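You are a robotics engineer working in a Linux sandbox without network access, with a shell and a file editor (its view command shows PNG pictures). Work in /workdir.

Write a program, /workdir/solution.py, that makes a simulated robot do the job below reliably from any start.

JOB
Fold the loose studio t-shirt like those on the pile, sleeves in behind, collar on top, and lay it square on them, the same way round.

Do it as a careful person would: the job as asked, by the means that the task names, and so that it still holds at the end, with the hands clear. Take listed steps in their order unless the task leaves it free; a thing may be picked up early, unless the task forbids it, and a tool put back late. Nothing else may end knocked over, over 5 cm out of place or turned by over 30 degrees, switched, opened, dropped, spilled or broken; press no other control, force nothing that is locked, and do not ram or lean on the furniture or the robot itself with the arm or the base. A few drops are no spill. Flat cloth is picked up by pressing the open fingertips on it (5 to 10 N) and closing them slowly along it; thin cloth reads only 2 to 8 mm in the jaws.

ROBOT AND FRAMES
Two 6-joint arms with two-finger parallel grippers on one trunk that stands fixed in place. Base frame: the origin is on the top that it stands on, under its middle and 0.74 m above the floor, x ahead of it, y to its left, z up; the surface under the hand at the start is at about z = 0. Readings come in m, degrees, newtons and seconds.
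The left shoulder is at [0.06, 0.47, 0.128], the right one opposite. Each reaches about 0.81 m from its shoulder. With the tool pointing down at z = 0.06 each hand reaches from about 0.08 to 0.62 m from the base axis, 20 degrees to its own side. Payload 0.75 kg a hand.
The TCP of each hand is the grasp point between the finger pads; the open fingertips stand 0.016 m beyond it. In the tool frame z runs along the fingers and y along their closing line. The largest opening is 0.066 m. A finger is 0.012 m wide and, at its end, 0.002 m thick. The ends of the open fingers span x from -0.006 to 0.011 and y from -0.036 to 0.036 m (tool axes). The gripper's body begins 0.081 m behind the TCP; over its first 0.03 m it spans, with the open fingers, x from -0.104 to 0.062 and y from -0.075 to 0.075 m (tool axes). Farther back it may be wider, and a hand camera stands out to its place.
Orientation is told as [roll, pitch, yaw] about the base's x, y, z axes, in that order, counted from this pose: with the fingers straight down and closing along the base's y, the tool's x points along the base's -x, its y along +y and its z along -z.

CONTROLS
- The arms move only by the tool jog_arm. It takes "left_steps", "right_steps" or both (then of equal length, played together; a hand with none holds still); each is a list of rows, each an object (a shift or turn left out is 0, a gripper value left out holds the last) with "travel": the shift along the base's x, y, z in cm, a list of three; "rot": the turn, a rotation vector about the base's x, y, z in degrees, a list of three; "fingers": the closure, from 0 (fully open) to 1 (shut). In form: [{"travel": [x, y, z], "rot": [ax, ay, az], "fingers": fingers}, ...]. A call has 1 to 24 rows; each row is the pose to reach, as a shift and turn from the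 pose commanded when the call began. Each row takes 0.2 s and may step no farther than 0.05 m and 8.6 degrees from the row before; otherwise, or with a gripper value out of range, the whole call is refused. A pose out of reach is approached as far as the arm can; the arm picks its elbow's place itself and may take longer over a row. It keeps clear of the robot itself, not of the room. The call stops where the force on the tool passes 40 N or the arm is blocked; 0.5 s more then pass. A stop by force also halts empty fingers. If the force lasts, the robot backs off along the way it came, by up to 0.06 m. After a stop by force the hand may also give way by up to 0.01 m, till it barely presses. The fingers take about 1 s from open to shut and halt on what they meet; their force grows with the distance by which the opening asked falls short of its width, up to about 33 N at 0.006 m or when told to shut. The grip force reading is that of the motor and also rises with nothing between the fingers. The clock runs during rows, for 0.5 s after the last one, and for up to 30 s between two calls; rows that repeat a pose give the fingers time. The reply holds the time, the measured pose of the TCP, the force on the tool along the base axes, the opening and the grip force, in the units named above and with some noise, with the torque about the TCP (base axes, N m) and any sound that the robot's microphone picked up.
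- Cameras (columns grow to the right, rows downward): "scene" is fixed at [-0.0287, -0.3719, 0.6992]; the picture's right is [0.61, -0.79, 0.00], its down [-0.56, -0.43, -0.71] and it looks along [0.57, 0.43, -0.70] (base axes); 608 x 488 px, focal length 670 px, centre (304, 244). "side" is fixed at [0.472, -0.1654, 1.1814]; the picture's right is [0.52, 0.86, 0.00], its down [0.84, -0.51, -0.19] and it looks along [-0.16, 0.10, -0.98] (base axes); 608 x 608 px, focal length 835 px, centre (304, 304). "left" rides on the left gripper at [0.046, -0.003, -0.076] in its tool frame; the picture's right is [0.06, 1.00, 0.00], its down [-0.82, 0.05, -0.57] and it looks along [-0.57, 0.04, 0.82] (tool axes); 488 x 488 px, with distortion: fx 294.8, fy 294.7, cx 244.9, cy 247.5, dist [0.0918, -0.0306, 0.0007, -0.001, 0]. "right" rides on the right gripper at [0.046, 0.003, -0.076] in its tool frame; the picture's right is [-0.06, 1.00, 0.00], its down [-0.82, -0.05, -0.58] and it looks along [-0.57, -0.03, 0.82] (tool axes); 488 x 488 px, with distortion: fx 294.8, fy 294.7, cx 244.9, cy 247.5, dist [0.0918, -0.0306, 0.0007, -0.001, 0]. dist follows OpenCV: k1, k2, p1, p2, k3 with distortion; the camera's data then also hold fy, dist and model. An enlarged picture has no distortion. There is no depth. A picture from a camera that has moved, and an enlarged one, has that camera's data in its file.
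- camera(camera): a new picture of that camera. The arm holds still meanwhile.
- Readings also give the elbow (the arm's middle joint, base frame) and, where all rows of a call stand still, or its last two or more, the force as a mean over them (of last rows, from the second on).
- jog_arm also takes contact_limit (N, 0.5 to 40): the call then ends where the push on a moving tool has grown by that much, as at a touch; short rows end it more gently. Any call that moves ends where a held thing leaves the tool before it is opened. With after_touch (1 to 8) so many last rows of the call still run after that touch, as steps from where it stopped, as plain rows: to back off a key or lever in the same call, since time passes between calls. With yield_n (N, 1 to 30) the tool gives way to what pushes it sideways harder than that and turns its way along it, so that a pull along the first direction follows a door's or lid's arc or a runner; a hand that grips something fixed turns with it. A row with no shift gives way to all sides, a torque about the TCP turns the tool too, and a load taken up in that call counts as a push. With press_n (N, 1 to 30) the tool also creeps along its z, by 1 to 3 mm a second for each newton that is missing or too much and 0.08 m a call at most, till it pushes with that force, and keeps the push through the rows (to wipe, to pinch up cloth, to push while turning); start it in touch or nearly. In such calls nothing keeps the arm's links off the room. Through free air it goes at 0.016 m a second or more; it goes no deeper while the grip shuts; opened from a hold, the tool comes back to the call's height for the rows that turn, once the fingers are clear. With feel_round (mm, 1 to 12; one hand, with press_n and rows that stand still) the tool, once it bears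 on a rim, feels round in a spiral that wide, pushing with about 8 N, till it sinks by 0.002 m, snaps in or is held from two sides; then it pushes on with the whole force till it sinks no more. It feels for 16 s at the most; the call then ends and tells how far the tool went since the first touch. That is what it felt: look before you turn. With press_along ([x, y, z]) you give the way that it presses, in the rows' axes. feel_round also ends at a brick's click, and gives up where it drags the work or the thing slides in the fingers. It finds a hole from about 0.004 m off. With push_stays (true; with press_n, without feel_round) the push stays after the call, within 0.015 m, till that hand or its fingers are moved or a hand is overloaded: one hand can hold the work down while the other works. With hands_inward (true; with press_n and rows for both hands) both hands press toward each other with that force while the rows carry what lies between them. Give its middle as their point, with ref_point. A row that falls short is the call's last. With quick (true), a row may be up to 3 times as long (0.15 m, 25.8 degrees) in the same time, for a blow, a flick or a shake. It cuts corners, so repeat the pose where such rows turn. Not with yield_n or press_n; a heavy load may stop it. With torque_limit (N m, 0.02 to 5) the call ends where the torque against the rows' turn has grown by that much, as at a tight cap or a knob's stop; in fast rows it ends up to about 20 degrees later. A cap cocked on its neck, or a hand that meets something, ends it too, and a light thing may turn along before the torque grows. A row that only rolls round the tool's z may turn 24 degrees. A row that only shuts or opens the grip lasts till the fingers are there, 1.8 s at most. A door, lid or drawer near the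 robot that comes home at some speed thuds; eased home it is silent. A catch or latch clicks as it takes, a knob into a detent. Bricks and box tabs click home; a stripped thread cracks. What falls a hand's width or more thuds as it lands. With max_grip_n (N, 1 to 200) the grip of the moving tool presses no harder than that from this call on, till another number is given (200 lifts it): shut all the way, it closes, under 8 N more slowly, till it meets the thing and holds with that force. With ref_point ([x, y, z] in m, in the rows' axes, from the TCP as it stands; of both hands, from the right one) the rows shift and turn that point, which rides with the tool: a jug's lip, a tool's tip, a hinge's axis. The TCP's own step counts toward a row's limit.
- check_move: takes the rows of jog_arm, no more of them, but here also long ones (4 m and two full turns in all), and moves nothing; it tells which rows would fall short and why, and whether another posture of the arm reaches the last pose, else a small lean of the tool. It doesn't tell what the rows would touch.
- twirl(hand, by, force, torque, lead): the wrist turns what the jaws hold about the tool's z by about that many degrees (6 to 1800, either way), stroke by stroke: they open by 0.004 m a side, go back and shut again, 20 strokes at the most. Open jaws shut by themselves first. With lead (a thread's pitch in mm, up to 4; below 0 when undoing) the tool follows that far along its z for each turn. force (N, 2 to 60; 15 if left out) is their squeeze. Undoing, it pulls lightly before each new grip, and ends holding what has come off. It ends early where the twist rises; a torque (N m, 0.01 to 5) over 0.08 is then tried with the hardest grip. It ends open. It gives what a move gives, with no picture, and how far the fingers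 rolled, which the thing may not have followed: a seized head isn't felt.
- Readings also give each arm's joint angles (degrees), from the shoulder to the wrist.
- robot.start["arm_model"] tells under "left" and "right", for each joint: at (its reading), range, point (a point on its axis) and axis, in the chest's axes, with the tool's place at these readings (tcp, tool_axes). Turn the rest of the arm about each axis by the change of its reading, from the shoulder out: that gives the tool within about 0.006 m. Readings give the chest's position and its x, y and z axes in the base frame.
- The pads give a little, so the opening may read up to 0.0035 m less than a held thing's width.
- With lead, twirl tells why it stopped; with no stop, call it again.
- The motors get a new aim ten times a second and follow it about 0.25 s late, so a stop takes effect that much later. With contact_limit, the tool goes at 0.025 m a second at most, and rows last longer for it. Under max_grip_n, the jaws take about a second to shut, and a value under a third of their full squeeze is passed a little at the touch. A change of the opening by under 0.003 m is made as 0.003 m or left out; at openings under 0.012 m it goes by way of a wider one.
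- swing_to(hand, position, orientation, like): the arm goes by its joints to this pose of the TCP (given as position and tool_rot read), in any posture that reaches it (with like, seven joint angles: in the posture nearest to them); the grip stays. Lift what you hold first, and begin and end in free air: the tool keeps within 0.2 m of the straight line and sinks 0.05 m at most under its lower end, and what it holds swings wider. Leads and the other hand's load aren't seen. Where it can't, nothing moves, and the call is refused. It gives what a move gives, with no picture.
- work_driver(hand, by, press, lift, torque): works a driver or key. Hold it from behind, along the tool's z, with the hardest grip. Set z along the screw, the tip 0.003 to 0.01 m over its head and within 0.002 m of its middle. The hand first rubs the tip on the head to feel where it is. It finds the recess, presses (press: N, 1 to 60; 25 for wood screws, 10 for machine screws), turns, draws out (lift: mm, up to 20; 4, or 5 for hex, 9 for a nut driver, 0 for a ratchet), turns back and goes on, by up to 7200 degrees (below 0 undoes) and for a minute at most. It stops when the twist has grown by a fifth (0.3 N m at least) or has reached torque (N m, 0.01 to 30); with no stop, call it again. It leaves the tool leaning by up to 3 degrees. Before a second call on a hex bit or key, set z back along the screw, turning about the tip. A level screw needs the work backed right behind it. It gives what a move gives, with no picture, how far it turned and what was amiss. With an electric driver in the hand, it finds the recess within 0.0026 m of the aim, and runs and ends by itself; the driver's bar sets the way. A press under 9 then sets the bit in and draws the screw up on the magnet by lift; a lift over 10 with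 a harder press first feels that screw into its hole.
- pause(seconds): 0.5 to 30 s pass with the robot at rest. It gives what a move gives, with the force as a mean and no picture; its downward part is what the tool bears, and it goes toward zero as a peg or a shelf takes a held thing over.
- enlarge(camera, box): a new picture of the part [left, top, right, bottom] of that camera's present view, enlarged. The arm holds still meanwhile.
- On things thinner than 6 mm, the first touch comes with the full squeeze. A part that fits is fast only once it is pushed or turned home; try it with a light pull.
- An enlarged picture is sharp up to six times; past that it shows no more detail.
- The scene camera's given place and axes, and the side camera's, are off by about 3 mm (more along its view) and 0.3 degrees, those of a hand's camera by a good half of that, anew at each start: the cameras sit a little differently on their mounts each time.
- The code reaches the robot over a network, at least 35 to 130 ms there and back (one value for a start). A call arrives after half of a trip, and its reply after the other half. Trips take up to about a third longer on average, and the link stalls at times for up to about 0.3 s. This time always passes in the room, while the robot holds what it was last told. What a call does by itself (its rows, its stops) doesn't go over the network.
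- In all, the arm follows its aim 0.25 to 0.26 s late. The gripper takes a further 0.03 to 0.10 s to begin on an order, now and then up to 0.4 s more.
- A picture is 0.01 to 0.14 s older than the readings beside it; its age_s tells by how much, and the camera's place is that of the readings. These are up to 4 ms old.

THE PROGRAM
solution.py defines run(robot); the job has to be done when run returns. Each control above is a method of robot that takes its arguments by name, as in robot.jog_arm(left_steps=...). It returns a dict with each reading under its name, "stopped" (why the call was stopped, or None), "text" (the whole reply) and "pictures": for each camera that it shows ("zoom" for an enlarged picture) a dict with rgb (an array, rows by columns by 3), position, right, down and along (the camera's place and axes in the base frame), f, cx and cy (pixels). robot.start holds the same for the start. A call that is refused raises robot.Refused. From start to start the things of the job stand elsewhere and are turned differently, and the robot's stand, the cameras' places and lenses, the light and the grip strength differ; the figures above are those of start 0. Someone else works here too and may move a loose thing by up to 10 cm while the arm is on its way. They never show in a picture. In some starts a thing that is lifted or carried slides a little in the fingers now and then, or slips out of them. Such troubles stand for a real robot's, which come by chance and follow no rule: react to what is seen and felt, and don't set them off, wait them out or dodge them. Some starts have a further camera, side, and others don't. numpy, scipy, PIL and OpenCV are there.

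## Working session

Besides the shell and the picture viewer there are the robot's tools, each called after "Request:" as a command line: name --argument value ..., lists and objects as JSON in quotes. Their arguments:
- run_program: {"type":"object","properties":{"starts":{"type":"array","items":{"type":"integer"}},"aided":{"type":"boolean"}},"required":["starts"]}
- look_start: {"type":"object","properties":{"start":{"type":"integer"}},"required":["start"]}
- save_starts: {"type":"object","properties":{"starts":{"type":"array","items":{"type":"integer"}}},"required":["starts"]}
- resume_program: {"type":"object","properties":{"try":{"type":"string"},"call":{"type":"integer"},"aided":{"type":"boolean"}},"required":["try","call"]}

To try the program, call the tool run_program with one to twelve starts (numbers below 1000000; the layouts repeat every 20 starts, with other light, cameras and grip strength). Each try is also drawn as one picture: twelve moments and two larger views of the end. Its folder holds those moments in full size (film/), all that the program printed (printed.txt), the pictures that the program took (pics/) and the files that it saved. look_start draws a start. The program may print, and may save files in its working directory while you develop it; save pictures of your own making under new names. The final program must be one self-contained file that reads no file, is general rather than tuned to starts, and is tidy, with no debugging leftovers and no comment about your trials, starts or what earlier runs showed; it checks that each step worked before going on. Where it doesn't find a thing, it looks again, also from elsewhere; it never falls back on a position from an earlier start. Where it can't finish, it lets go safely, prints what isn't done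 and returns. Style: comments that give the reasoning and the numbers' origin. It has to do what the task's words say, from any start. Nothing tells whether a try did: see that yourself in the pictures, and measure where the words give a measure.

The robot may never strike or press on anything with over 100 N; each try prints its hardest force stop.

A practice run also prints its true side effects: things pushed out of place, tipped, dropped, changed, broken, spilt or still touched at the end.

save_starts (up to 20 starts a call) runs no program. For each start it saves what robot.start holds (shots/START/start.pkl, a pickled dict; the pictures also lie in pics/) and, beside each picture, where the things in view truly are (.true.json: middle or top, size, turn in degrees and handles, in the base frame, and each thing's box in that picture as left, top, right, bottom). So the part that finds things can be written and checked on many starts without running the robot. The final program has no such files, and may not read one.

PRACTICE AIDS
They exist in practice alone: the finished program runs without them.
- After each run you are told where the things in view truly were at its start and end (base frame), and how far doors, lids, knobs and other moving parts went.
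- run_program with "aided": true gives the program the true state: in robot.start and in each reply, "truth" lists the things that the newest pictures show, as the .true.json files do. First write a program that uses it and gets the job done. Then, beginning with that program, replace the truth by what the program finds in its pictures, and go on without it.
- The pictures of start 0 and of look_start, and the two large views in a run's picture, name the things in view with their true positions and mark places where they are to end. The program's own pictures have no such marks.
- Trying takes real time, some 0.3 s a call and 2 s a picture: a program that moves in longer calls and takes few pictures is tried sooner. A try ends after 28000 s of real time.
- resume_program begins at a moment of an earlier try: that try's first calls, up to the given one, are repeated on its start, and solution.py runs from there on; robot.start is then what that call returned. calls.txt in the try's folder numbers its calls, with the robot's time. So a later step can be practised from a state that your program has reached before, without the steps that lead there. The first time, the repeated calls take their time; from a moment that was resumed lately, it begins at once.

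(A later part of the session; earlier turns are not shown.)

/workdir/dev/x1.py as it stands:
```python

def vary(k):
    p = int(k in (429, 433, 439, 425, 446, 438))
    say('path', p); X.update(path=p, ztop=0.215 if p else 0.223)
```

```bash
cd /workdir/dev; ls -la; cat mk.sh; wc -l m1.py p1.py j1.py dbg1.py x1.py; cat m1.py
```

```text
total 504
drwxr-xr-x 2 agent agent  4096 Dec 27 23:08 .
drwxr-xr-x 9 agent agent  4096 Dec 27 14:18 ..
-rw-r--r-- 1 agent agent 27168 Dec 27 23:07 _mp.py
-rw-r--r-- 1 agent agent  1289 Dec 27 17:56 a1.py
-rw-r--r-- 1 agent agent  1542 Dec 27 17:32 cmp.py
-rw-r--r-- 1 agent agent  1605 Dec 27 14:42 common.py
-rw-r--r-- 1 agent agent  2495 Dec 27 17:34 dbg.py
-rw-r--r-- 1 agent agent  4505 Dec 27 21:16 dbg1.py
-rw-r--r-- 1 agent agent  1445 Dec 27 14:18 e1.py
-rw-r--r-- 1 agent agent  1710 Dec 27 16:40 e10.py
-rw-r--r-- 1 agent agent  3125 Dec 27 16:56 e11.py
-rw-r--r-- 1 agent agent  3052 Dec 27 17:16 e12.py
-rw-r--r-- 1 agent agent  2826 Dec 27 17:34 e13.py
-rw-r--r-- 1 agent agent  1066 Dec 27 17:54 e14.py
-rw-r--r-- 1 agent agent   477 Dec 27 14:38 e2.py
-rw-r--r-- 1 agent agent  1836 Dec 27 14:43 e3.py
-rw-r--r-- 1 agent agent  1679 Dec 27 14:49 e4.py
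-rw-r--r-- 1 agent agent  1007 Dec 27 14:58 e5.py
-rw-r--r-- 1 agent agent  2022 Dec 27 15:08 e6.py
-rw-r--r-- 1 agent agent  3938 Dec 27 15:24 e7.py
-rw-r--r-- 1 agent agent  2017 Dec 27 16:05 e8.py
-rw-r--r-- 1 agent agent  1677 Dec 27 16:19 e9.py
-rw-r--r-- 1 agent agent  1865 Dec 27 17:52 fake.py
-rw-r--r-- 1 agent agent  4241 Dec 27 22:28 fake2.py
-rw-r--r-- 1 agent agent  1203 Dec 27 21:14 fe.py
-rw-r--r-- 1 agent agent  1458 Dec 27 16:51 fit.py
-rw-r--r-- 1 agent agent  2281 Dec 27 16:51 fit2.py
-rw-r--r-- 1 agent agent   999 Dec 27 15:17 grid.py
-rw-r--r-- 1 agent agent  1616 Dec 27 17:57 h1.py
-rw-r--r-- 1 agent agent  2214 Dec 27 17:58 h2.py
-rw-r--r-- 1 agent agent  1905 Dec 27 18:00 h3.py
-rw-r--r-- 1 agent agent   900 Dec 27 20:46 hc.py
-rw-r--r-- 1 agent agent  1004 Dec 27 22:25 hf.py
-rw-r--r-- 1 agent agent  1285 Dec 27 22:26 hf2.py
-rw-r--r-- 1 agent agent 17293 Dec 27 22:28 j1.py
-rw-r--r-- 1 agent agent 12084 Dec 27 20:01 j1_022.py
-rw-r--r-- 1 agent agent 12318 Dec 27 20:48 j1_024.py
-rw-r--r-- 1 agent agent 13433 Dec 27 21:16 j1_025.py
-rw-r--r-- 1 agent agent 16881 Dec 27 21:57 j1_026.py
-rw-r--r-- 1 agent agent 17293 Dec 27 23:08 j1_028.py
-rw-r--r-- 1 agent agent   992 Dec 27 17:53 jp.py
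-rw-r--r-- 1 agent agent  3531 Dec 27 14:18 lib0.py
-rw-r--r-- 1 agent agent  3107 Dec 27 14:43 lib1.py
-rw-r--r-- 1 agent agent  4892 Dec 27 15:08 lib2.py
-rw-r--r-- 1 agent agent  2350 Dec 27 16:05 lib3.py
-rw-r--r-- 1 agent agent  2587 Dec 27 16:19 lib4.py
-rw-r--r-- 1 agent agent  1922 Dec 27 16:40 lib5.py
-rw-r--r-- 1 agent agent 10515 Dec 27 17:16 m0.py
-rw-r--r-- 1 agent agent 13997 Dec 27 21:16 m1.py
-rw-r--r-- 1 agent agent 14050 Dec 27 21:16 m1_025.py
-rw-r--r-- 1 agent agent 13997 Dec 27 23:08 m1_028.py
-rwxr-xr-x 1 agent agent   125 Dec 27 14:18 mk.sh
-rw-r--r-- 1 agent agent  1108 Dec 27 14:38 mont.py
-rw-r--r-- 1 agent agent  3595 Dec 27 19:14 ov.py
-rw-r--r-- 1 agent agent  3129 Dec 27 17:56 p0.py
-rw-r--r-- 1 agent agent 13171 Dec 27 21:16 p1.py
-rw-r--r-- 1 agent agent 12906 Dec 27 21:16 p1_025.py
-rw-r--r-- 1 agent agent 13171 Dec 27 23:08 p1_028.py
-rw-r--r-- 1 agent agent  1519 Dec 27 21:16 pe.py
-rw-r--r-- 1 agent agent   660 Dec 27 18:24 pics.py
-rw-r--r-- 1 agent agent   715 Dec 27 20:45 pn.py
-rw-r--r-- 1 agent agent  1776 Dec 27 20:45 st.py
-rw-r--r-- 1 agent agent   678 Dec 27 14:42 t1.py
-rw-r--r-- 1 agent agent  1616 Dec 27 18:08 t2.py
-rw-r--r-- 1 agent agent  1764 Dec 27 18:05 t3.py
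-rw-r--r-- 1 agent agent  1067 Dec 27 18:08 t4.py
-rw-r--r-- 1 agent agent  1873 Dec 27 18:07 t5.py
-rw-r--r-- 1 agent agent   899 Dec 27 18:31 t6.py
-rw-r--r-- 1 agent agent   624 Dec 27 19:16 t7.py
-rw-r--r-- 1 agent agent  1125 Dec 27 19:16 t8.py
-rw-r--r-- 1 agent agent   490 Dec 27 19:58 tk.py
-rw-r--r-- 1 agent agent   783 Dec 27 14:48 top.py
-rw-r--r-- 1 agent agent   939 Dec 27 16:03 tops.py
-rw-r--r-- 1 agent agent   486 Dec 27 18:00 v1.py
-rw-r--r-- 1 agent agent  4600 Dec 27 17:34 x0.py
-rw-r--r-- 1 agent agent   128 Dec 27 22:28 x1.py
#!/bin/bash
cd /workdir/dev; cat "$@" > /workdir/solution.py; python3 -m py_compile /workdir/solution.py && echo built; date
  298 m1.py
  242 p1.py
  332 j1.py
   63 dbg1.py
    4 x1.py
  939 total
import cv2
import numpy as np
from scipy import ndimage, optimize
from scipy.spatial.transform import Rotation

HANDS = ('left', 'right')
SIDE = {'left': 1, 'right': -1}
UP = np.array([0.0, 0.0, 1.0])


class Trouble(Exception):
    """A step went wrong; the text says how."""


class Again(Trouble):
    """A step went wrong in a way that another attempt may mend."""


# ---------------------------------------------------------------- geometry


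def unit(a):
    return a / np.linalg.norm(a)


def axes(heading):
    """Level unit vectors along a heading (degrees from base x) and to its left."""
    c, s = np.cos(np.radians(heading)), np.sin(np.radians(heading))
    return np.array([c, s, 0.0]), np.array([-s, c, 0.0])


def heading_of(a):
    return np.degrees(np.arctan2(a[1], a[0]))


def wrap(angle):
    return (angle + 180) % 360 - 180


def turn(vector):
    """Rotation matrix of a rotation vector in degrees."""
    return cv2.Rodrigues(np.radians(np.asarray(vector, float)))[0]


def turn_between(a, b):
    """Rotation vector (degrees, base axes) that takes orientation a to b."""
    return Rotation.from_matrix(b @ a.T).as_rotvec(degrees=True)


FINGERS_DOWN = np.diag([-1.0, 1.0, -1.0])


def tool(heading, lean=0.0):
    """Tool that closes across the heading, its fingers leaning along it."""
    return turn(-lean * axes(heading)[1]) @ turn(heading * UP) @ FINGERS_DOWN


def between(start, goal, step):
    """Even steps from start to goal ({hand: (position, rot)}), none over step (m) or a row's turn."""
    spins = {h: turn_between(start[h][1], goal[h][1]) for h in goal}
    count = max(max(np.linalg.norm(goal[h][0] - start[h][0]) / step, np.linalg.norm(spins[h]) / 8.3) for h in goal)
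    count = max(1, int(np.ceil(count)))
    for k in np.arange(1, count + 1) / count:
        yield {h: (start[h][0] + k * (goal[h][0] - start[h][0]), turn(k * spins[h]) @ start[h][1]) for h in goal}


# -------------------------------------------------------------------- arms

TIP = 0.016        # fingertips beyond the TCP
OPEN = 0.066       # widest opening
EMPTY = 0.0012     # jaws that read less hold no cloth


class Arm:
    """Kinematics of one arm, and where its soft joints come to rest."""

    # Measured on this type of arm: a joint trails its command by so many degrees in the direction of
    # travel (friction), and sags by so many degrees for each metre of the levers named in trail().
    FRICTION = np.array([0.14, 1.07, 0.32, 0.2, 0.1, 0.0])
    SAG = (-5.2, 6.6, -1.2, 4.3)

    def __init__(self, model, chest):
        self.joints = [j for j, a in enumerate(model['axis']) if np.any(a)]
        self.zero = np.array(model['at'])[self.joints]
        self.axis = [unit(np.array(model['axis'][j])) for j in self.joints]
        self.point = np.array(model['point'])[self.joints] + chest
        self.tcp = np.array(model['tcp']) + chest
        self.axes = np.array(model['tool_axes']).T
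        self.shoulder, elbow, wrist = self.point[[1, 2, 4]]
        self.upper, self.fore, self.hand = (
            np.linalg.norm(d) for d in (elbow - self.shoulder, wrist - elbow, self.tcp - wrist))

    def chain(self, q):
        """TCP, tool axes and the joints' points and axes at joint angles q."""
        rot, shift, points, dirs = np.eye(3), np.zeros(3), [], []
        for axis, point, angle in zip(self.axis, self.point, q - self.zero):
            points.append(rot @ point + shift)
            dirs.append(rot @ axis)
            step = turn(axis * angle)
            shift, rot = rot @ (point - step @ point) + shift, rot @ step
        return rot @ self.tcp + shift, rot @ self.axes, np.array(points), np.array(dirs)

    def misread(self, q, bias):
        """(spin, shift) that take places on the hand as read to the true ones, the joints being off by bias."""
        read, true = self.chain(q), self.chain(q + bias)
        spin = true[1] @ read[1].T
        return spin, true[0] - spin @ read[0]

    def follow(self, q, tcp, rot):
        """Joint angles for a pose near that of q (damped Newton steps)."""
        for _ in range(3):
            p, r, points, dirs = self.chain(q)
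            jac = np.hstack([np.cross(dirs, p - points), dirs]).T
            miss = np.r_[tcp - p, np.radians(turn_between(r, rot))]
            q = q + np.degrees(np.linalg.solve(jac.T @ jac + 1e-4 * np.eye(6), jac.T @ miss))
        return q

    def trail(self, q, drift):
        """Command minus resting place of the TCP; drift is each joint's last direction (-1 to 1)."""
        p, _, points, dirs = self.chain(q)

        def lever(joint, load):
            return np.cross(load - points[joint], UP) @ dirs[joint]
        angles = self.FRICTION * drift
        angles[1] += self.SAG[0] * lever(1, points[2]) + self.SAG[1] * lever(1, points[4])
        angles[2] += self.SAG[2] * lever(2, points[4])
        angles[4] += self.SAG[3] * lever(4, p)
        return np.radians(angles) @ np.cross(dirs, p - points)

    def slack(self, tip, rot):
        """How far (about m) a fingertip pose lies inside the comfortable reach; below 0 it is outside."""
        wrist = tip - (TIP + self.hand) * rot[:, 2] - self.shoulder
        dist, out = np.linalg.norm(wrist), np.hypot(*wrist[:2])
        spare = self.upper + self.fore - 0.026 - dist      # keep the elbow off its stretched pose
        if spare < -0.02 or dist < 0.1:
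            return min(spare, dist - 0.2)
        rise = np.arctan2(wrist[2], out) + np.arccos(
            (self.upper ** 2 + dist ** 2 - self.fore ** 2) / (2 * self.upper * dist))
        elbow = self.upper * np.r_[np.cos(rise) * wrist[:2] / out, np.sin(rise)]
        bend = np.degrees(np.arccos(np.clip(unit(wrist - elbow) @ rot[:, 2], -1, 1)))
        # The wrist bends to 126 degrees and the upper arm sinks to about 10 above level. It must not
        # lean back past upright either: a wall may stand right behind the shoulder.
        return min(spare, (115 - bend) * 0.003, (np.degrees(rise) - 13) * 0.005, (92 - np.degrees(rise)) * 0.004)

    def eased(self, tip, rot):
        """rot, leaned from or toward the shoulder as little as the reach needs."""
        across = axes(heading_of(tip - self.shoulder))[1]
        tries = []
        for lean in sorted(range(-40, 71, 2), key=abs):
            tries.append(turn(-lean * across) @ rot)
            if self.slack(tip, tries[-1]) >= 0:
                return tries[-1]
        return max(tries, key=lambda r: self.slack(tip, r))

    def grip(self, tip, heading):
        """(heading, lean) of a tool in reach of tip whose fingertips both meet the top, near (heading, 0)."""
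        def cost(choice):
            rot = tool(*choice)
            slack = min(self.slack(tip + z * UP, rot) for z in (0, 0.03))
            wrist = tip - (TIP + self.hand) * rot[:, 2]
            cramped = max(0, 0.17 - np.hypot(*wrist[:2]))       # by the trunk
            sprawl = max(0, choice[1] - 32)                     # the forearm would come near the other hand
            return 2 * abs(choice[0] - heading) + abs(choice[1]) + 20 * sprawl + 1e4 * max(0, -slack) + 1e3 * cramped
        return min(((heading + s, l) for s in range(-60, 61, 5) for l in range(-12, 45, 4)), key=cost)

    def lookout(self, target, distance):
        """Fingertip pose from which the hand's camera sees target, as nearly from above as can be."""
        def pose(choice):
            heading = heading_of(target - self.shoulder) + choice[0]
            rot = tool(heading, choice[1])
            # The part of the picture that the fingers leave free lies about 16 degrees ahead of them.
            sight = turn(-16 * axes(heading)[1]) @ rot[:, 2]
            return target - distance * sight - rot @ [0.046, 0, -0.076 - TIP], rot

        def cost(choice):
            tip, rot = pose(choice)
            trunk = min(np.hypot(*p[:2]) for p in (tip, tip + rot @ [0.06, 0, -0.12]))
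            cramped = max(0, 0.005 - self.slack(tip, rot)) + max(0, 0.17 - trunk)
            return abs(choice[1] + 16) + 0.1 * abs(choice[0]) + 1e4 * cramped
        swings = np.sign(self.shoulder[1]) * np.arange(-30, 91, 15)      # toward the working heading, straight ahead
        return pose(min(((s, l) for s in swings for l in range(-25, 41, 5)), key=cost))


class Hands:
    """Moves the fingertips through given poses, making up for the joints' softness and bias."""

    def __init__(self, robot):
        self.robot, self.reading = robot, robot.start
        chest = np.array(robot.start['chest position'])
        self.arm = {h: Arm(robot.start['arm_model'][h], chest) for h in HANDS}
        self.bias = {h: np.zeros(6) for h in HANDS}        # true minus read joint angles
        self.sent = {h: self.read(h) for h in HANDS}       # the commanded pose
        self.drift = {h: np.zeros(6) for h in HANDS}
        self.offset = {}                                   # what Arm.trail leaves unexplained
        self.holding = set()
        self.learn(HANDS)

    def read(self, hand):
        rot = Rotation.from_euler('xyz', self.reading[hand + '_tool_rot'], degrees=True).as_matrix()
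        return np.array(self.reading[hand + '_position'], float), rot @ FINGERS_DOWN

    def angles(self, hand):
        return np.array(self.reading[hand + '_joint angles'], float)[self.arm[hand].joints]

    def width(self, hand):
        return self.reading[hand + '_grip_width']

    def pose(self, hand):
        """True place of the TCP, and the tool's axes as commanded."""
        spin, shift = self.arm[hand].misread(self.angles(hand), self.bias[hand])
        return spin @ self.read(hand)[0] + shift, spin @ self.sent[hand][1]

    def tip(self, hand):
        tcp, rot = self.pose(hand)
        return tcp + TIP * rot[:, 2], rot

    def learn(self, hands):
        for h in hands:
            self.offset[h] = self.sent[h][0] - self.read(h)[0] - self.arm[h].trail(self.angles(h), self.drift[h])

    def send(self, rows, **options):
        """Run rows, each {hand: (tcp, rot, opening or None)} as read. Gives how many of them ran."""
        hands = list(rows[0])
        for first in range(0, len(rows), 24):
            part = rows[first:first + 24]
            steps = {h + '_steps': [
                {'travel': ((p - self.sent[h][0]) * 100).tolist(), 'rot': turn_between(self.sent[h][1], r).tolist(),
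                 **({} if gap is None else {'fingers': float(np.clip(1 - gap / OPEN, 0, 1))})}
                for p, r, gap in (row[h] for row in part)] for h in hands}
            self.reading = self.robot.jog_arm(**steps, **options)
            if self.reading['stopped'] or 'out of reach' in self.reading['text']:
                for h in hands:
                    self.sent[h], self.offset[h] = self.read(h), np.zeros(3)
                return first + int(np.argmin(
                    [sum(np.linalg.norm(row[h][0] - self.sent[h][0]) for h in hands) for row in part]))
            self.sent.update({h: part[-1][h][:2] for h in hands})
        return len(rows)

    def plan(self, ways, step, gap):
        """Rows through ways, and for each row the number of the way that it leads to."""
        now = {h: self.tip(h) for h in ways[0]}
        q = {h: self.arm[h].follow(self.angles(h), *self.pose(h)) for h in now}
        last = {h: self.sent[h] for h in now}
        rows, leads_to = [], []
        for number, way in enumerate(ways):
            goal = {h: (tip, self.arm[h].eased(tip, rot)) for h, (tip, rot) in way.items()}
            for poses in between(now, goal, step):
                aim = {}
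                for h, (tip, rot) in poses.items():
                    arm = self.arm[h]
                    r = arm.eased(tip, rot)
                    p = tip - TIP * r[:, 2]
                    before, q[h] = q[h], arm.follow(q[h], p, r)
                    self.drift[h] = np.clip(self.drift[h] + (q[h] - before) / 0.3, -1, 1)
                    spin, shift = arm.misread(q[h] - self.bias[h], self.bias[h])
                    aim[h] = (spin.T @ (p - shift) + arm.trail(q[h], self.drift[h]) + self.offset[h], spin.T @ r)
                for row in between(last, aim, 0.049):
                    rows.append({h: (*row[h], gap) for h in row})
                    leads_to.append(number)
                last = aim
            now = goal
        return rows, leads_to

    def move(self, *ways, step=0.03, gap=None, free=True):
        """Go through ways, each {hand: (fingertip, rot)}, in rows of about step (m).

        free says that the hands end in free air, so that their miss can be learned from.
        """
        for _ in range(3):
            rows, leads_to = self.plan(ways, step, gap)
            ran = self.send(rows)
            for h in self.holding:
                if self.width(h) < EMPTY:
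                    raise Again(f'the cloth slipped from the {h} hand')
            if ran == len(rows):
                if free:
                    self.learn(ways[0])
                return
            if 'force' in (self.reading['stopped'] or ''):
                raise Trouble('a hand met something')
            ways = ways[leads_to[ran]:]
            if len(ways) == 1 and all(np.linalg.norm(self.tip(h)[0] - p) < 0.012 for h, (p, _) in ways[0].items()):
                return
        raise Trouble('a pose is out of reach')

    def fingers(self, hands, *gaps, **options):
        self.send([{h: (*self.sent[h], gap) for h in hands} for gap in gaps], **options)

    def pinch(self, grips, gap):
        """From above grips, press the open fingertips on the cloth and close them along it."""
        self.move({h: (p + 0.04 * UP, r) for h, (p, r) in grips.items()}, step=0.04, gap=gap)
        self.move({h: (p + 0.012 * UP, r) for h, (p, r) in grips.items()}, free=False)
        press = dict(press_n=8, press_along=[0, 0, -1])
        self.fingers(grips, *[gap] * 5, **press)
        self.fingers(grips, *np.arange(gap - 0.006, 0.012, -0.006), 0, **press)
        self.fingers(grips, 0)
        self.learn(grips)
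        return min(self.width(h) for h in grips)
```

```bash
cd /workdir/dev; cat j1.py
```

```text
# ----------------------------------------------------------------- the job

ANY_HEADING = range(-180, 180, 10)
ATTEMPTS = 4

# The folds are laid where both arms reach the whole length of the shirt, well short of the pile.
STRIP_PLACE = np.array([0.335, -0.075, 0.0])
PACKET_PLACE = np.array([0.335, -0.05, 0.0])
PARK = {'left': (np.array([0.32, 0.24, 0.22]), tool(-45)), 'right': (np.array([0.3, -0.33, 0.22]), tool(40))}
LEFT_ZONES = [np.array([x, y, 0.0]) for x, y in ((0.28, 0.24), (0.42, 0.24), (0.2, 0.2), (0.35, 0.4))]

PINS = {'left': (-0.1835, 0.075), 'right': (0.1585, 0.068)}
PIN_GAP = 0.042
SWING = {
    'left': [(0.018, 0.297), (-0.062, 0.217), (-0.117, 0.162), (-0.152, 0.127), (-0.119, 0.122),
             (-0.073, 0.097), (-0.037, 0.072), (0.003, 0.05), (0.039, 0.034), (0.07, 0.016)],
    'right': [(0.018, 0.297), (-0.062, 0.217), (-0.107, 0.172), (-0.132, 0.147), (-0.099, 0.143),
              (-0.058, 0.121), (-0.022, 0.102), (0.013, 0.072), (0.044, 0.042), (0.07, 0.016)]}
X = dict(narrow=np.array([0.004, 0.009]), path=0, low=1, wrong=0, over=0.104, bias=2.5, ztop=0.215)
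INSET = 0.029
GATHER = 0.022


def edge_at(piece, outline, ahead, side):
    """How far to the left (side 1) or right (-1) of its middle the edge of piece runs, so far ahead."""
    near = (np.abs(outline[:, 0] - ahead) < 0.025) & (np.abs(outline[:, 1] - side * piece.width / 2) < 0.03)
    return np.median(outline[near, 1]) if near.any() else side * piece.width / 2


def shifted(way, shift):
    return {h: (tip + shift, rot) for h, (tip, rot) in way.items()}


class Job:
    def __init__(self, robot):
        self.hands = Hands(robot)
        self.eyes = Eyes(robot, self.hands)
        self.pile = None
        self.fold = None        # the partly folded shirt, as last seen or laid
        self.span = None        # the widest measure of the folded shirt
        self.taken = {}         # where the hands that are at the cloth took it

    # ---- looking

    def watch(self, hand, target, distance):
        """A view of target from that hand, the other one being parked."""
        way = {**PARK, hand: self.hands.arm[hand].lookout(target, distance)}
        self.hands.move(way, step=0.045, gap=OPEN)
        return self.eyes.look(hand)

    def find_shirt(self):
        """The flat shirt. The fixed cameras place it; the first time, its outline also sets all cameras right."""
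        eyes = self.eyes
        for attempt in range(ATTEMPTS):
            left = self.watch('left', STRIP_PLACE + [0.04 * attempt, 0, 0], 0.48)
            fixed = eyes.look(*eyes.fixed)
            known = [self.pile] if self.pile else []
            shirt = eyes.find(FLAT, fixed, ANY_HEADING, known) or eyes.find(FLAT, left, ANY_HEADING, known)
            if shirt is None:
                continue
            right = self.watch('right', shirt.centre, 0.5)
            views = left + right + fixed + eyes.look('left')
            if not known:
                for view in left + right:
                    eyes.aim(view, shirt)
            shirt, = eyes.fit(views, [shirt], known, cameras=() if known else list(eyes.spread))
            piles = [p for p in [eyes.search(PILE, views, ANY_HEADING, [shirt])] if p]
            if min(eyes.agreement(v, shirt, piles) for v in (left, right, views)) > 0.7:
                return shirt
        raise Trouble('no shirt was found lying flat')

    def find_pile(self, shirt):
        """Look down on the pile; the print lies at the end away from the collar."""
        eyes = self.eyes
        targets = ([self.pile.centre] if self.pile else []) + LEFT_ZONES
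        for _ in range(2 * len(LEFT_ZONES)):
            if not targets:
                break
            target = targets.pop(0)
            views = self.watch('left', target + PILE_TOP * UP, 0.38)
            pile = eyes.find(PILE, views, ANY_HEADING, [shirt])
            if pile is None:
                continue
            dots = eyes.printed(views, pile)
            if np.linalg.norm(pile.centre - target) > 0.04:
                targets.insert(0, pile.centre)
            elif dots is not None:
                # The bright dots lie mostly to one side: 25 degrees off the shirt's length.
                quarters = np.round(wrap(heading_of(-dots) - 25 - pile.heading) / 90)
                pile = Piece(PILE, [*pile.centre[:2], wrap(pile.heading + 90 * quarters), *PILE.size])
                self.pile, = eyes.fit(views, [pile], [shirt])
                if eyes.agreement(views, self.pile, [shirt]) > 0.75:
                    return
        raise Trouble('the pile was not found')

    def find_fold(self, distance):
        """The partly folded shirt and its outline. Finding it in its new shape shows that the fold worked."""
        laid = self.fold
        for attempt in range(ATTEMPTS):
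            target = self.fold.centre
            views = self.watch('left' if attempt == 2 else 'right', target, distance)
            piece = self.eyes.find(laid.shape, views, laid.heading + np.arange(-40, 41, 10), [self.pile])
            if piece and self.eyes.agreement(views, piece, [self.pile]) > 0.5:
                self.fold = piece
                if np.linalg.norm(piece.centre - target) < 0.05:
                    return piece, self.eyes.outline(views, piece, [self.pile])
        raise Trouble('the shirt was not found in the shape that the last fold should have left')

    # ---- taking and letting go

    def take(self, grips, gap, least, pieces=()):
        """Pinch the cloth at grips and lift it a little, unless one of the pieces has been moved meanwhile.

        A pinch thinner than least has missed layers. Gives where the fingertips took the cloth.
        """
        hands = self.hands
        hands.move(shifted(grips, 0.075 * UP), step=0.04, gap=gap)
        views = self.eyes.look(*self.eyes.fixed) if pieces else []
        for piece in pieces:
            if self.eyes.agreement(views, piece, [p for p in (*pieces, self.pile) if p is not piece], unseen=1) < 0.45:
                hands.move(shifted(grips, 0.16 * UP))
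                raise Again('something was moved')
        self.taken = grips
        if hands.pinch(grips, gap) < least:
            raise Again('the pinch was too thin')
        self.taken = {h: (np.r_[hands.tip(h)[0][:2], tip[2]], rot) for h, (tip, rot) in grips.items()}
        hands.holding = set(grips)
        hands.move(shifted(self.taken, 0.04 * UP))
        if min(hands.width(h) for h in grips) < 0.7 * least:
            raise Again('layers slipped out of the pinch')
        return {h: tip for h, (tip, _) in self.taken.items()}

    def let_go(self, gap, *ways):
        """Open the hands that are at the cloth and take them away through ways."""
        self.hands.holding = set()
        self.hands.fingers(self.taken, gap)
        self.taken = {}
        for way in ways:
            self.hands.move(way, step=0.04, free=way is ways[-1])

    def put_back(self):
        """Break off: lay down what is still held where it was taken, and lift the hands clear."""
        hands, taken = self.hands, self.taken
        if taken:
            lifted, hands.holding = hands.holding, set()
            if lifted and any(hands.width(h) > EMPTY for h in taken):
                hands.move(shifted(taken, 0.04 * UP), shifted(taken, 0.008 * UP), free=False)
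            self.let_go(0.05, shifted({h: hands.tip(h) for h in taken}, 0.12 * UP))

    # ---- the steps

    def slants(self, shirt):
        return {h: self.hands.arm[h].grip(shirt.at(*PINS[h], 0.002), shirt.heading) for h in HANDS}

    def bring_nearer(self, shirt):
        """Draw the flat shirt toward the left arm till that hand can pinch upright. Gives whether it was drawn."""
        hands = self.hands
        tips = {'left': shirt.at(0.095, 0.185, 0.002), 'right': shirt.at(-0.175, 0.12, 0.002)}
        toward = axes(heading_of(hands.arm['left'].shoulder - tips['right']))[0]
        sleeve = np.array([shirt.at(0.1, 0.238), shirt.at(0.018, 0.187)])
        draw, pin = 0, shirt.at(*PINS['left'], 0.002)
        for farther in (0.04, 0.055, 0.07):
            heading, lean = hands.arm['left'].grip(pin + draw * toward, shirt.heading)
            if (heading == shirt.heading and lean <= 0) or self.pile.distance(sleeve + farther * toward).min() < 0.02:
                break
            draw = farther
        if not draw:
            return False
        grips = {h: (tip, tool(*hands.arm[h].grip(tip, shirt.heading))) for h, tip in tips.items()}
        hands.move(shifted(grips, 0.18 * UP), step=0.045)
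        self.take(grips, 0.036, 0.002, [shirt])
        end = shifted(self.taken, (draw - 0.01) * toward)
        hands.move(shifted(end, 0.04 * UP), shifted(end, 0.006 * UP), free=False)
        self.let_go(0.04, shifted(end, 0.12 * UP))
        hands.move({'right': PARK['right']}, step=0.045)
        return True

    def fold_sides(self, attempt):
        hands = self.hands
        shirt = self.find_shirt()
        self.find_pile(shirt)
        if self.bring_nearer(shirt):
            shirt = self.find_shirt()
        slants = self.slants(shirt)
        inward = {h: SIDE[h] * PIN_GAP / 4 * abs(np.sin(np.radians(slants[h][0] - shirt.heading))) for h in HANDS}
        grips = {h: (shirt.at(*PINS[h], 0.002) + inward[h] * shirt.along, tool(*slants[h])) for h in HANDS}
        hands.move({h: (p + 0.18 * UP - 0.04 * (h == 'right') * shirt.across, r) for h, (p, r) in grips.items()},
                   step=0.045)
        taken = self.take(grips, PIN_GAP + 0.004 * attempt, 0.0024, [shirt])
        pins = {h: shirt.local(taken[h])[0] + inward[h] - SIDE[h] * 0.002 for h in HANDS}

        def held(places, share=1.0):
            centre = shirt.centre + share * (STRIP_PLACE - shirt.centre)
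            along, across = axes((1 - share) * shirt.heading)
            way = {}
            for h, (side, z) in zip(HANDS, places):
                heading, lean = slants[h][0] - share * shirt.heading, slants[h][1]
                rot = tool(heading, lean)
                if h == 'left':
                    rot = turn(-18 * share * along) @ tool(heading, lean * (1 - share))
                way[h] = (centre + pins[h] * along + side * across + z * UP, rot)
            return way
        hands.move(*[held([(PINS[h][1] + share * (0.095 - PINS[h][1]), z) for h in HANDS], share) for share, z in
                     ((0.3, 0.142), (0.6, 0.222), (0.85, 0.292), (1, 0.35))], step=0.04)
        hands.fingers(HANDS, None, None, None)
        n = X['narrow']
        less = [(0, 0), (0, 0), (0.5, 0.5), (1, 1), (1.15, 0.85), (1.35, 0.65), (1.5, 0.5), (1.7, 0.3), (1.85, 0.15), (2, 0)]
        taut = 0.035 * np.array([1, 0.6, 0.25] + [0] * 7)
        low = X['low'] * np.array([0, 0, 0, 0, 0, 0.012, 0.024, 0.017, 0.008, 0])
        swing = [held(np.array(places) - np.outer(n, d) + [1.5 * np.mean(n) + t, 0] - [[0, l], [0, 0]])
                 for places, d, t, l in zip(zip(*SWING.values()), less, taut, low)]
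        hands.move(*swing[:4])
        hands.move(*swing[4:-1])
        hands.move(swing[-1], free=False)
        self.let_go(0.03, held([(0.088, 0.047), (0.08, 0.047)]), held([(0.1, 0.112), (0.085, 0.112)]))
        self.fold = Piece(STRIP, [*STRIP_PLACE[:2], 0, *STRIP.size])

    def fold_in_half(self, attempt):
        hands = self.hands
        strip, outline = self.find_fold(0.48)
        shift, inset, least = [(0, 0.021, 0.005), (-0.008, 0.026, 0.0044), (0.008, 0.018, 0.003), (0, 0.024, 0.003)][attempt]
        ahead = strip.length / 2 - 0.191 + shift
        grips = {h: (strip.at(ahead, edge_at(strip, outline, ahead, SIDE[h]) - SIDE[h] * inset, 0.006),
                     tool(strip.heading - 90 * SIDE[h], 33)) for h in HANDS}
        hands.move({h: (strip.at(ahead, SIDE[h] * 0.19, 0.16), grips[h][1]) for h in HANDS}, step=0.045)
        taken = self.take(grips, 0.06, least, [strip])
        middle = (taken['left'] + taken['right']) / 2 * [1, 1, 0]
        reach = np.linalg.norm(taken['left'] - taken['right']) / 2
        heading = np.clip(self.pile.heading, -10, 20)

        def held(ahead, z, roll=0, share=1.0, out=0.003):
            yaw = share * (heading - strip.heading)
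            along, across = axes(strip.heading + yaw)
            centre = middle + share * (PACKET_PLACE - middle) + ahead * along + z * UP
            return {h: (centre + SIDE[h] * (reach + out) * across, turn(-roll * across) @ turn(yaw * UP) @ grips[h][1])
                    for h in HANDS}
        hands.move(held(0.07, 0.14, share=0.5), held(0.2, X['ztop']))
        path = [(0.11, 0.19), (0.035, 0.14, 6), (-0.01, 0.085, 12)] if X['path'] == 0 else [(0.1, 0.192), (0.028, 0.15, 6), (-0.025, 0.095, 12)]
        hands.move(*[held(*p) for p in path], held(-0.06, 0.042, 12), step=0.049, free=False)
        self.let_go(0.03, held(-0.11, 0.047, 12), held(-0.11, 0.087, 12, out=0.017), held(-0.11, 0.152, 12, out=0.1))
        self.fold = Piece(PACKET, [*PACKET_PLACE[:2], heading, *PACKET.size])

    def lay_on_pile(self, attempt):
        hands = self.hands
        packet, outline = self.find_fold(0.4)
        self.span = np.ptp(outline[:, 1])
        self.find_pile(packet)
        pile = self.pile
        slant = 0.7 * np.clip(wrap(heading_of(pile.centre - packet.centre) - heading_of(pile.across)), -20, 45)
        ahead = 0.002 - (packet.width / 2 - INSET) * np.tan(np.radians(slant))
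        aside = edge_at(packet, outline, ahead, 1) - INSET
        tip, rot = packet.at(ahead, aside, 0.006), turn(-5 * packet.along) @ tool(packet.heading)
        hands.move({'left': (tip + 0.18 * UP, rot)}, step=0.045)
        self.take({'left': (tip, rot)}, OPEN, 0.005 - 0.0007 * attempt, [packet, pile])
        onward = axes(pile.heading + slant + X['bias'])[1]
        end = pile.at(ahead + 0.004, aside - GATHER + X['wrong'])

        def held(short, z):
            return {'left': (end - short * onward + z * UP, turn((pile.heading - packet.heading) * UP) @ rot)}
        try:
            hands.move(held(0.2, 0.075), held(0.13, 0.098), held(0.07, 0.11), held(0.03, 0.11), held(0.005, 0.085),
                       held(0, 0.06), step=0.04, free=False)
        except Again:
            if pile.distance(hands.tip('left')[0][None])[0] > -0.04:
                raise
        self.let_go(0.05, held(-0.02, 0.07), held(-0.02, 0.12))

    def stack_outline(self):
        """The outline of the pile with the shirt on it, from the pile's middle."""
        stack = Piece(STACK, self.pile.values)
        for distance in (0.43, 0.36, 0.5):
            views = self.watch('left', stack.at(0, 0, PILE_TOP), distance)
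            outline = self.eyes.outline(views, stack, rim=0.15)
            if len(outline) > 30:
                return outline
        raise Trouble('the pile was lost from sight')

    def centre_on_pile(self, attempt):
        hands, pile = self.hands, self.pile
        outline = self.stack_outline()
        ahead, farthest = outline[np.abs(outline[:, 1]).argmax()]
        side = -np.sign(farthest)
        other = (side * outline[:, 1]).max()
        other = other if other > 0.097 else self.span - abs(farthest)
        shift = (abs(farthest) - other) / 2
        if abs(farthest) < X['over'] or shift < 0.008:
            return
        tip = pile.at(np.clip(ahead / 2, -0.03, 0.03), side * (other - 0.008 - INSET), PILE_TOP + 0.006)
        grip = {'left': (tip, turn(-5 * side * pile.along) @ tool(*hands.arm['left'].grip(tip, pile.heading)))}
        hands.move(shifted(grip, 0.14 * UP), step=0.045)
        self.take(grip, OPEN, 0.003)
        end = shifted(grip, side * (shift - GATHER) * pile.across)
        hands.move(shifted(end, (0.03 + 0.4 * shift) * UP), shifted(end, 0.013 * UP), free=False)
        end = shifted(end, side * 0.02 * pile.across)
        self.let_go(0.05, shifted(end, 0.023 * UP), shifted(end, 0.08 * UP))

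    def smooth(self, attempt):
        pile = self.pile
        if X.get('look'): self.stack_outline()
        rot = tool(*self.hands.arm['left'].grip(pile.at(0, 0, PILE_TOP), pile.heading))
        spots = [(0.04, 0.04), (-0.01, 0.04), (-0.06, 0.04), (-0.06, -0.04), (-0.01, -0.04), (0.04, -0.04)]
        ways = [{'left': (pile.at(*spot, PILE_TOP + z), rot)} for spot in spots for z in (0.06, 0.012, 0.012, 0.06)]
        self.hands.move(shifted(ways[0], 0.04 * UP), step=0.045, gap=0.05)
        self.hands.move(*ways, step=0.025)

    def do(self):
        for step in (self.fold_sides, self.fold_in_half, self.lay_on_pile, self.centre_on_pile, self.smooth):
            for attempt in range(ATTEMPTS):
                try:
                    step(attempt)
                    break
                except Again as reason:
                    if attempt == ATTEMPTS - 1:
                        raise
                    print('Trying again:', reason)
                    self.put_back()
        beyond = (np.abs(self.stack_outline()).max(0) - [0.0995, 0.09]).max()
        if beyond > 0.025:
            raise Trouble(f'the shirt lies {100 * beyond:.1f} cm over the edge of the pile')


def run(robot):
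    job = Job(robot)
    try:
        job.do()
    except (Trouble, robot.Refused) as trouble:
        print('Not done:', trouble)
        try:
            job.put_back()
        except (Trouble, robot.Refused):
            job.hands.fingers(HANDS, OPEN)
```

```bash
cd /workdir/dev; cat p1.py
```

```text
# ---------------------------------------------------------------- pictures


class Shape:
    """Outline of a garment, symmetric about its length.

    half: its left half as (along, across) in mm about its middle, the collar ahead;
    levels: heights (m) at which its edge runs; give: share by which its size may differ.
    """

    def __init__(self, half, levels, give):
        corners = np.vstack([half, (np.array(half) * [1, -1])[::-1]])
        self.size, self.levels, self.give = np.ptp(corners, axis=0) / 1000, levels, give
        mask = np.zeros((1000, 1000), np.uint8)
        cv2.fillPoly(mask, [np.round((corners[:, ::-1] + 500) * 16).astype(np.int32)], 1, shift=4)
        depth = ndimage.distance_transform_edt
        self.field = np.where(mask, 1 - depth(mask), depth(1 - mask)) / 1000


# Measured in pictures from above. The strip is the flat shirt with its sides folded away.
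COLLAR = [(187.5, 63.5), (199.5, 50), (191.5, 39.5), (185.5, 14.5), (185.5, 0)]
FLAT = Shape([(-199.5, 0), (-199.5, 150), (30.5, 151), (32.5, 155), (18.5, 187), (99.5, 238), (113.5, 221.5),
              (154.5, 144.5)] + COLLAR, [0.002], 0.003)
STRIP = Shape([(-199.5, 0), (-199.5, 83), (178, 83)] + COLLAR, [0.003, 0.012], 0.1)
FOLDED = [(-93, 0), (-91, 60), (-83, 80), (-70, 83), (64, 87), (76, 78), (93, 50), (91, 0)]
PACKET = Shape(FOLDED, [0.007, 0.02], 0.15)
PILE = Shape(FOLDED, [0.008, 0.02, 0.032], 0.01)
PILE_TOP = 0.041   # two shirts of 0.02 m
STACK = Shape(FOLDED, PILE.levels + [PILE_TOP + z for z in PACKET.levels], 0.01)


class Piece:
    """A shape laid on the top: its middle, the heading of its collar, and its size."""

    def __init__(self, shape, values):
        self.shape, self.values = shape, np.array(values, float)
        x, y, self.heading, self.length, self.width = values
        self.centre = np.array([x, y, 0.0])
        self.along, self.across = axes(self.heading)

    def at(self, along, across, z=0.0):
        return self.centre + along * self.along + across * self.across + z * UP

    def local(self, points):
        return (points - self.centre) @ np.array([self.along, self.across]).T

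    def distance(self, points):
        """Of points from the outline; above 0 outside."""
        cells = self.local(points) * self.shape.size / [self.length, self.width] * 1000 + 500
        return ndimage.map_coordinates(self.shape.field, cells.T, order=1, mode='nearest')

    def passing(self, place, rays):
        """How far outside the piece rays from place pass."""
        return np.min([self.distance(meet(place, rays, z)) for z in self.shape.levels], 0)


def meet(place, rays, z):
    """Where rays from place meet the level z."""
    return place + rays * ((z - place[2]) / np.minimum(rays[:, 2:], -0.01))


class View:
    """One picture: what is cloth in it, and rays (camera axes) to the cloth's edge and to its printed dots."""

    def __init__(self, camera, picture, angles):
        self.camera, self.angles = camera, angles
        self.place = np.array(picture['position'], float)
        self.axes = np.array([picture[k] for k in ('right', 'down', 'along')], float).T
        self.lens = np.array([[picture['f'], 0, picture['cx'] - 0.5],
                              [0, picture.get('fy', picture['f']), picture['cy'] - 0.5], [0, 0, 1]])
        self.dist = np.array(picture.get('dist', np.zeros(5)), float)
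        smooth = cv2.GaussianBlur(picture['rgb'].astype(np.float32), (0, 0), 1.0)
        # White balance on the brightest third of the picture that is not cloth: the top and the walls.
        light = np.where(smooth[..., 2] > 1.35 * smooth[..., 0], 0, smooth.sum(2))
        colour = smooth / np.median(smooth[light >= np.percentile(light[light > 0], 60)], axis=0)
        red, blue = colour[..., 0], colour[..., 2]
        # Relative to that white the cloth has red 0.4 and blue 0.85; the robot stays under 0.4 in all.
        cloth = (blue - red > 0.16) & (blue > 1.35 * red)
        dark = (colour.max(2) < 0.42) & (blue - red < 0.1)
        hidden = ndimage.binary_dilation(dark, np.ones((9, 9)), border_value=1)
        patches = cv2.findContours(cloth.astype(np.uint8), cv2.RETR_EXTERNAL, cv2.CHAIN_APPROX_NONE)[0]
        patches = [c for c in patches if cv2.contourArea(c) > 150]
        filled = cv2.drawContours(np.zeros(cloth.shape, np.uint8), patches, -1, 1, -1)
        self.evidence = np.where(hidden, 0, 2.0 * filled - 1)      # 1 cloth, -1 bare, 0 not seen
        edge = np.vstack([np.zeros((0, 2), int)] + [c[::6, 0] for c in patches])
        self.edge = self.rays(edge[~hidden[edge[:, 1], edge[:, 0]]])
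        self.dots = self.rays(np.argwhere((filled > 0) & ~hidden & (red > blue) & (red > 0.5))[:, ::-1])

    def rays(self, pixels):
        flat = cv2.undistortPoints(pixels[:, None].astype(float), self.lens, self.dist)[:, 0] if len(pixels) else pixels
        return np.c_[flat, np.ones(len(flat))]

    def sample(self, points):
        """The evidence at points given in the camera's axes."""
        ahead = points[:, 2] > 0.7 * np.hypot(points[:, 0], points[:, 1])    # the lens model holds no wider
        values = np.zeros(len(points))
        if ahead.any():
            pixels = cv2.projectPoints(points[ahead], np.zeros(3), np.zeros(3), self.lens, self.dist)[0][:, 0]
            values[ahead] = ndimage.map_coordinates(self.evidence, pixels.T[::-1], order=0)
        return values


def grid(x_range, y_range, cell):
    x, y = np.meshgrid(np.arange(*x_range, cell), np.arange(*y_range, cell), indexing='ij')
    return np.stack([x, y, 0 * x], -1)


class Eyes:
    """Finds garments in pictures, and from the flat shirt's outline how far off the cameras are."""

    # Spread of a camera's errors: turn (degrees) and shift (m) on its mount, then the joints' bias.
    FIXED = np.array([0.3] * 3 + [0.003] * 3)
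    CARRIED = np.array([0.2] * 3 + [0.002] * 3 + [1.2, 1.2, 2.0, 3.5, 2.5, 3.5])
    PLAY = 0.4     # degrees by which a hand's camera differs from one posture to the next

    def __init__(self, robot, hands):
        self.robot, self.hands = robot, hands
        self.spread = {c: self.CARRIED if c in HANDS else self.FIXED for c in robot.start['pictures']}
        self.error = {c: 0 * s for c, s in self.spread.items()}
        self.fixed = [c for c in self.spread if c not in HANDS]
        self.rest = {h: hands.angles(h) for h in HANDS}

    def view(self, camera, reply):
        return View(camera, reply['pictures'][camera], self.hands.angles(camera) if camera in HANDS else None)

    def look(self, *cameras):
        return [self.view(c, self.robot.camera(camera=c)) for c in cameras]

    def stand(self, view, error=None):
        """True place and axes of a view's camera."""
        error = self.error[view.camera] if error is None else error
        place, frame = view.place + view.axes @ error[3:6], view.axes @ turn(error[:3])
        if view.camera in HANDS:
            spin, shift = self.hands.arm[view.camera].misread(view.angles, error[6:])
            place, frame = spin @ place + shift, spin @ frame
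        return place, frame

    def misses(self, view, pieces, error=None):
        """For each of the pieces, how far outside it the edge seen in a view runs."""
        place, frame = self.stand(view, error)
        return np.array([p.passing(place, view.edge @ frame.T) for p in pieces])

    def search(self, shape, views, headings, others=()):
        """The place that suits shape best anywhere on the top, or None if none shows a quarter of it."""
        cell, reach = 0.006, shape.size.max() * 0.6 + 0.03
        top = grid((-0.3, 1.0), (-0.8, 0.8), cell)
        points = top.reshape(-1, 3)
        seen = np.zeros(len(points))
        for view in views:
            place, frame = self.stand(view)
            seen += view.sample((points + shape.levels[-1] * UP - place) @ frame)
        for other in others:
            seen[other.distance(points) < 0.01] = 0
        seen = np.sign(seen).reshape(top.shape[:2]).astype(np.float32)
        patch = grid((-reach, reach), (-reach, reach), cell)
        best, found = 0.25, None
        for heading in headings:
            # Cloth counts for it inside the outline, and against it in a rim of 0.025 m around.
            d = Piece(shape, [0, 0, heading, *shape.size]).distance(patch.reshape(-1, 3)).reshape(patch.shape[:2])
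            weights = ((d < 0) * 1.0 - ((d >= 0) & (d < 0.025))).astype(np.float32)
            scores = cv2.matchTemplate(seen, weights, cv2.TM_CCORR) / np.abs(weights).sum()
            if scores.max() > best:
                corner = top[np.unravel_index(scores.argmax(), scores.shape)]
                best, found = scores.max(), Piece(shape, [*(corner[:2] + reach), heading, *shape.size])
        return found

    def fit(self, views, pieces, others=(), cameras=(), doubt=(0.05, 0.05, 20)):
        """pieces, moved so that they give the edges seen; the cameras named are set right too.

        Edges nearer to one of the others are left out. doubt is how far off the pieces' x, y and heading may be.
        """
        own = [self.misses(v, [*pieces, *others]).argmin(0) < len(pieces) for v in views]
        spread = [np.r_[doubt, p.shape.give * p.shape.size] for p in pieces]
        spread += [self.spread[c] for c in cameras]
        spread += [np.full(2, self.PLAY if v.camera in HANDS else 0) for v in views]
        cuts = np.cumsum([len(s) for s in spread])

        def unpack(x):
            parts = iter(np.split(x * np.concatenate(spread), cuts))
            moved = [Piece(p.shape, p.values + next(parts)) for p in pieces]
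            errors = {**self.error, **{c: next(parts) for c in cameras}}
            return moved, errors, [np.r_[errors[v.camera][:2] + next(parts), errors[v.camera][2:]] for v in views]

        def residuals(x, scale):
            moved, errors, per_view = unpack(x)
            d = np.concatenate([self.misses(v, moved, e).min(0)[mine] for v, e, mine in zip(views, per_view, own)])
            # The joints' biases largely cancel at the TCP, which is off by some 0.005 m only.
            tips = [self.hands.arm[h].chain(q + errors[h][6:])[0] - self.hands.arm[h].chain(q)[0]
                    for h, q in self.rest.items() if h in cameras]
            # An edge is good to about 0.003 m; what lies much farther off than scale is something else.
            return np.r_[d / np.sqrt(1 + (d / scale) ** 2) / 0.003, np.ravel(tips) / 0.005, x]
        x = np.concatenate([np.zeros(5 * len(pieces))] + [self.error[c] / self.spread[c] for c in cameras]
                           + [np.zeros(2 * len(views))])
        for scale in (0.03, 0.008):
            # The unknowns are shifted from zero so that the solver's relative steps have a useful size.
            x = optimize.least_squares(lambda y: residuals(y - 100, scale), x + 100, diff_step=1e-4,
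                                       ftol=1e-4, max_nfev=30).x - 100
        pieces, self.error, _ = unpack(x)
        self.hands.bias = {h: self.error[h][6:] for h in HANDS}
        return pieces

    def printed(self, views, piece):
        """Middle of the printed dots on piece, from its own middle (base axes), or None if none show."""
        points = []
        for view in views:
            place, frame = self.stand(view)
            points.append(meet(place, view.dots @ frame.T, piece.shape.levels[-1]))
        points = np.vstack(points)
        points = points[piece.distance(points) < 0]
        return points.mean(0) - piece.centre if len(points) > 10 else None

    def outline(self, views, piece, others=(), rim=0.06):
        """The edge seen within rim of piece, as (along, across) from its middle."""
        points = []
        for view in views:
            place, frame = self.stand(view)
            d = self.misses(view, [piece, *others])
            rays = view.edge[(d.argmin(0) == 0) & (d[0] < rim)] @ frame.T
            # A ray grazes the piece at the level where it comes nearest to it.
            spots = np.array([meet(place, rays, z) for z in piece.shape.levels])
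            points.append(spots[np.argmin([piece.distance(s) for s in spots], 0), np.arange(len(rays))])
        return piece.local(np.vstack(points))

    def aim(self, view, piece):
        """First guess at a wrist's bias: the one that lays the view's outline best on piece."""
        def cost(error):
            return np.minimum(np.abs(self.misses(view, [piece], error)), 0.04).sum()
        steps = range(-8, 9, 2)
        self.error[view.camera] = min((np.r_[np.zeros(9), a, b, c] for a in steps for b in steps for c in (-5, 0, 5)),
                                      key=cost)

    def agreement(self, views, piece, others=(), unseen=0):
        """Share of the outline seen around piece that runs within 0.012 m of it; unseen if too little shows."""
        d = np.hstack([self.misses(v, [piece, *others]) for v in views])
        own = d[0][(d.argmin(0) == 0) & (d[0] < 0.1)]
        return np.mean(np.abs(own) < 0.012) if len(own) > 15 else unseen

    def find(self, shape, views, headings, others=()):
        piece = self.search(shape, views, headings, others)
        return piece and self.fit(views, [piece], others)[0]
```

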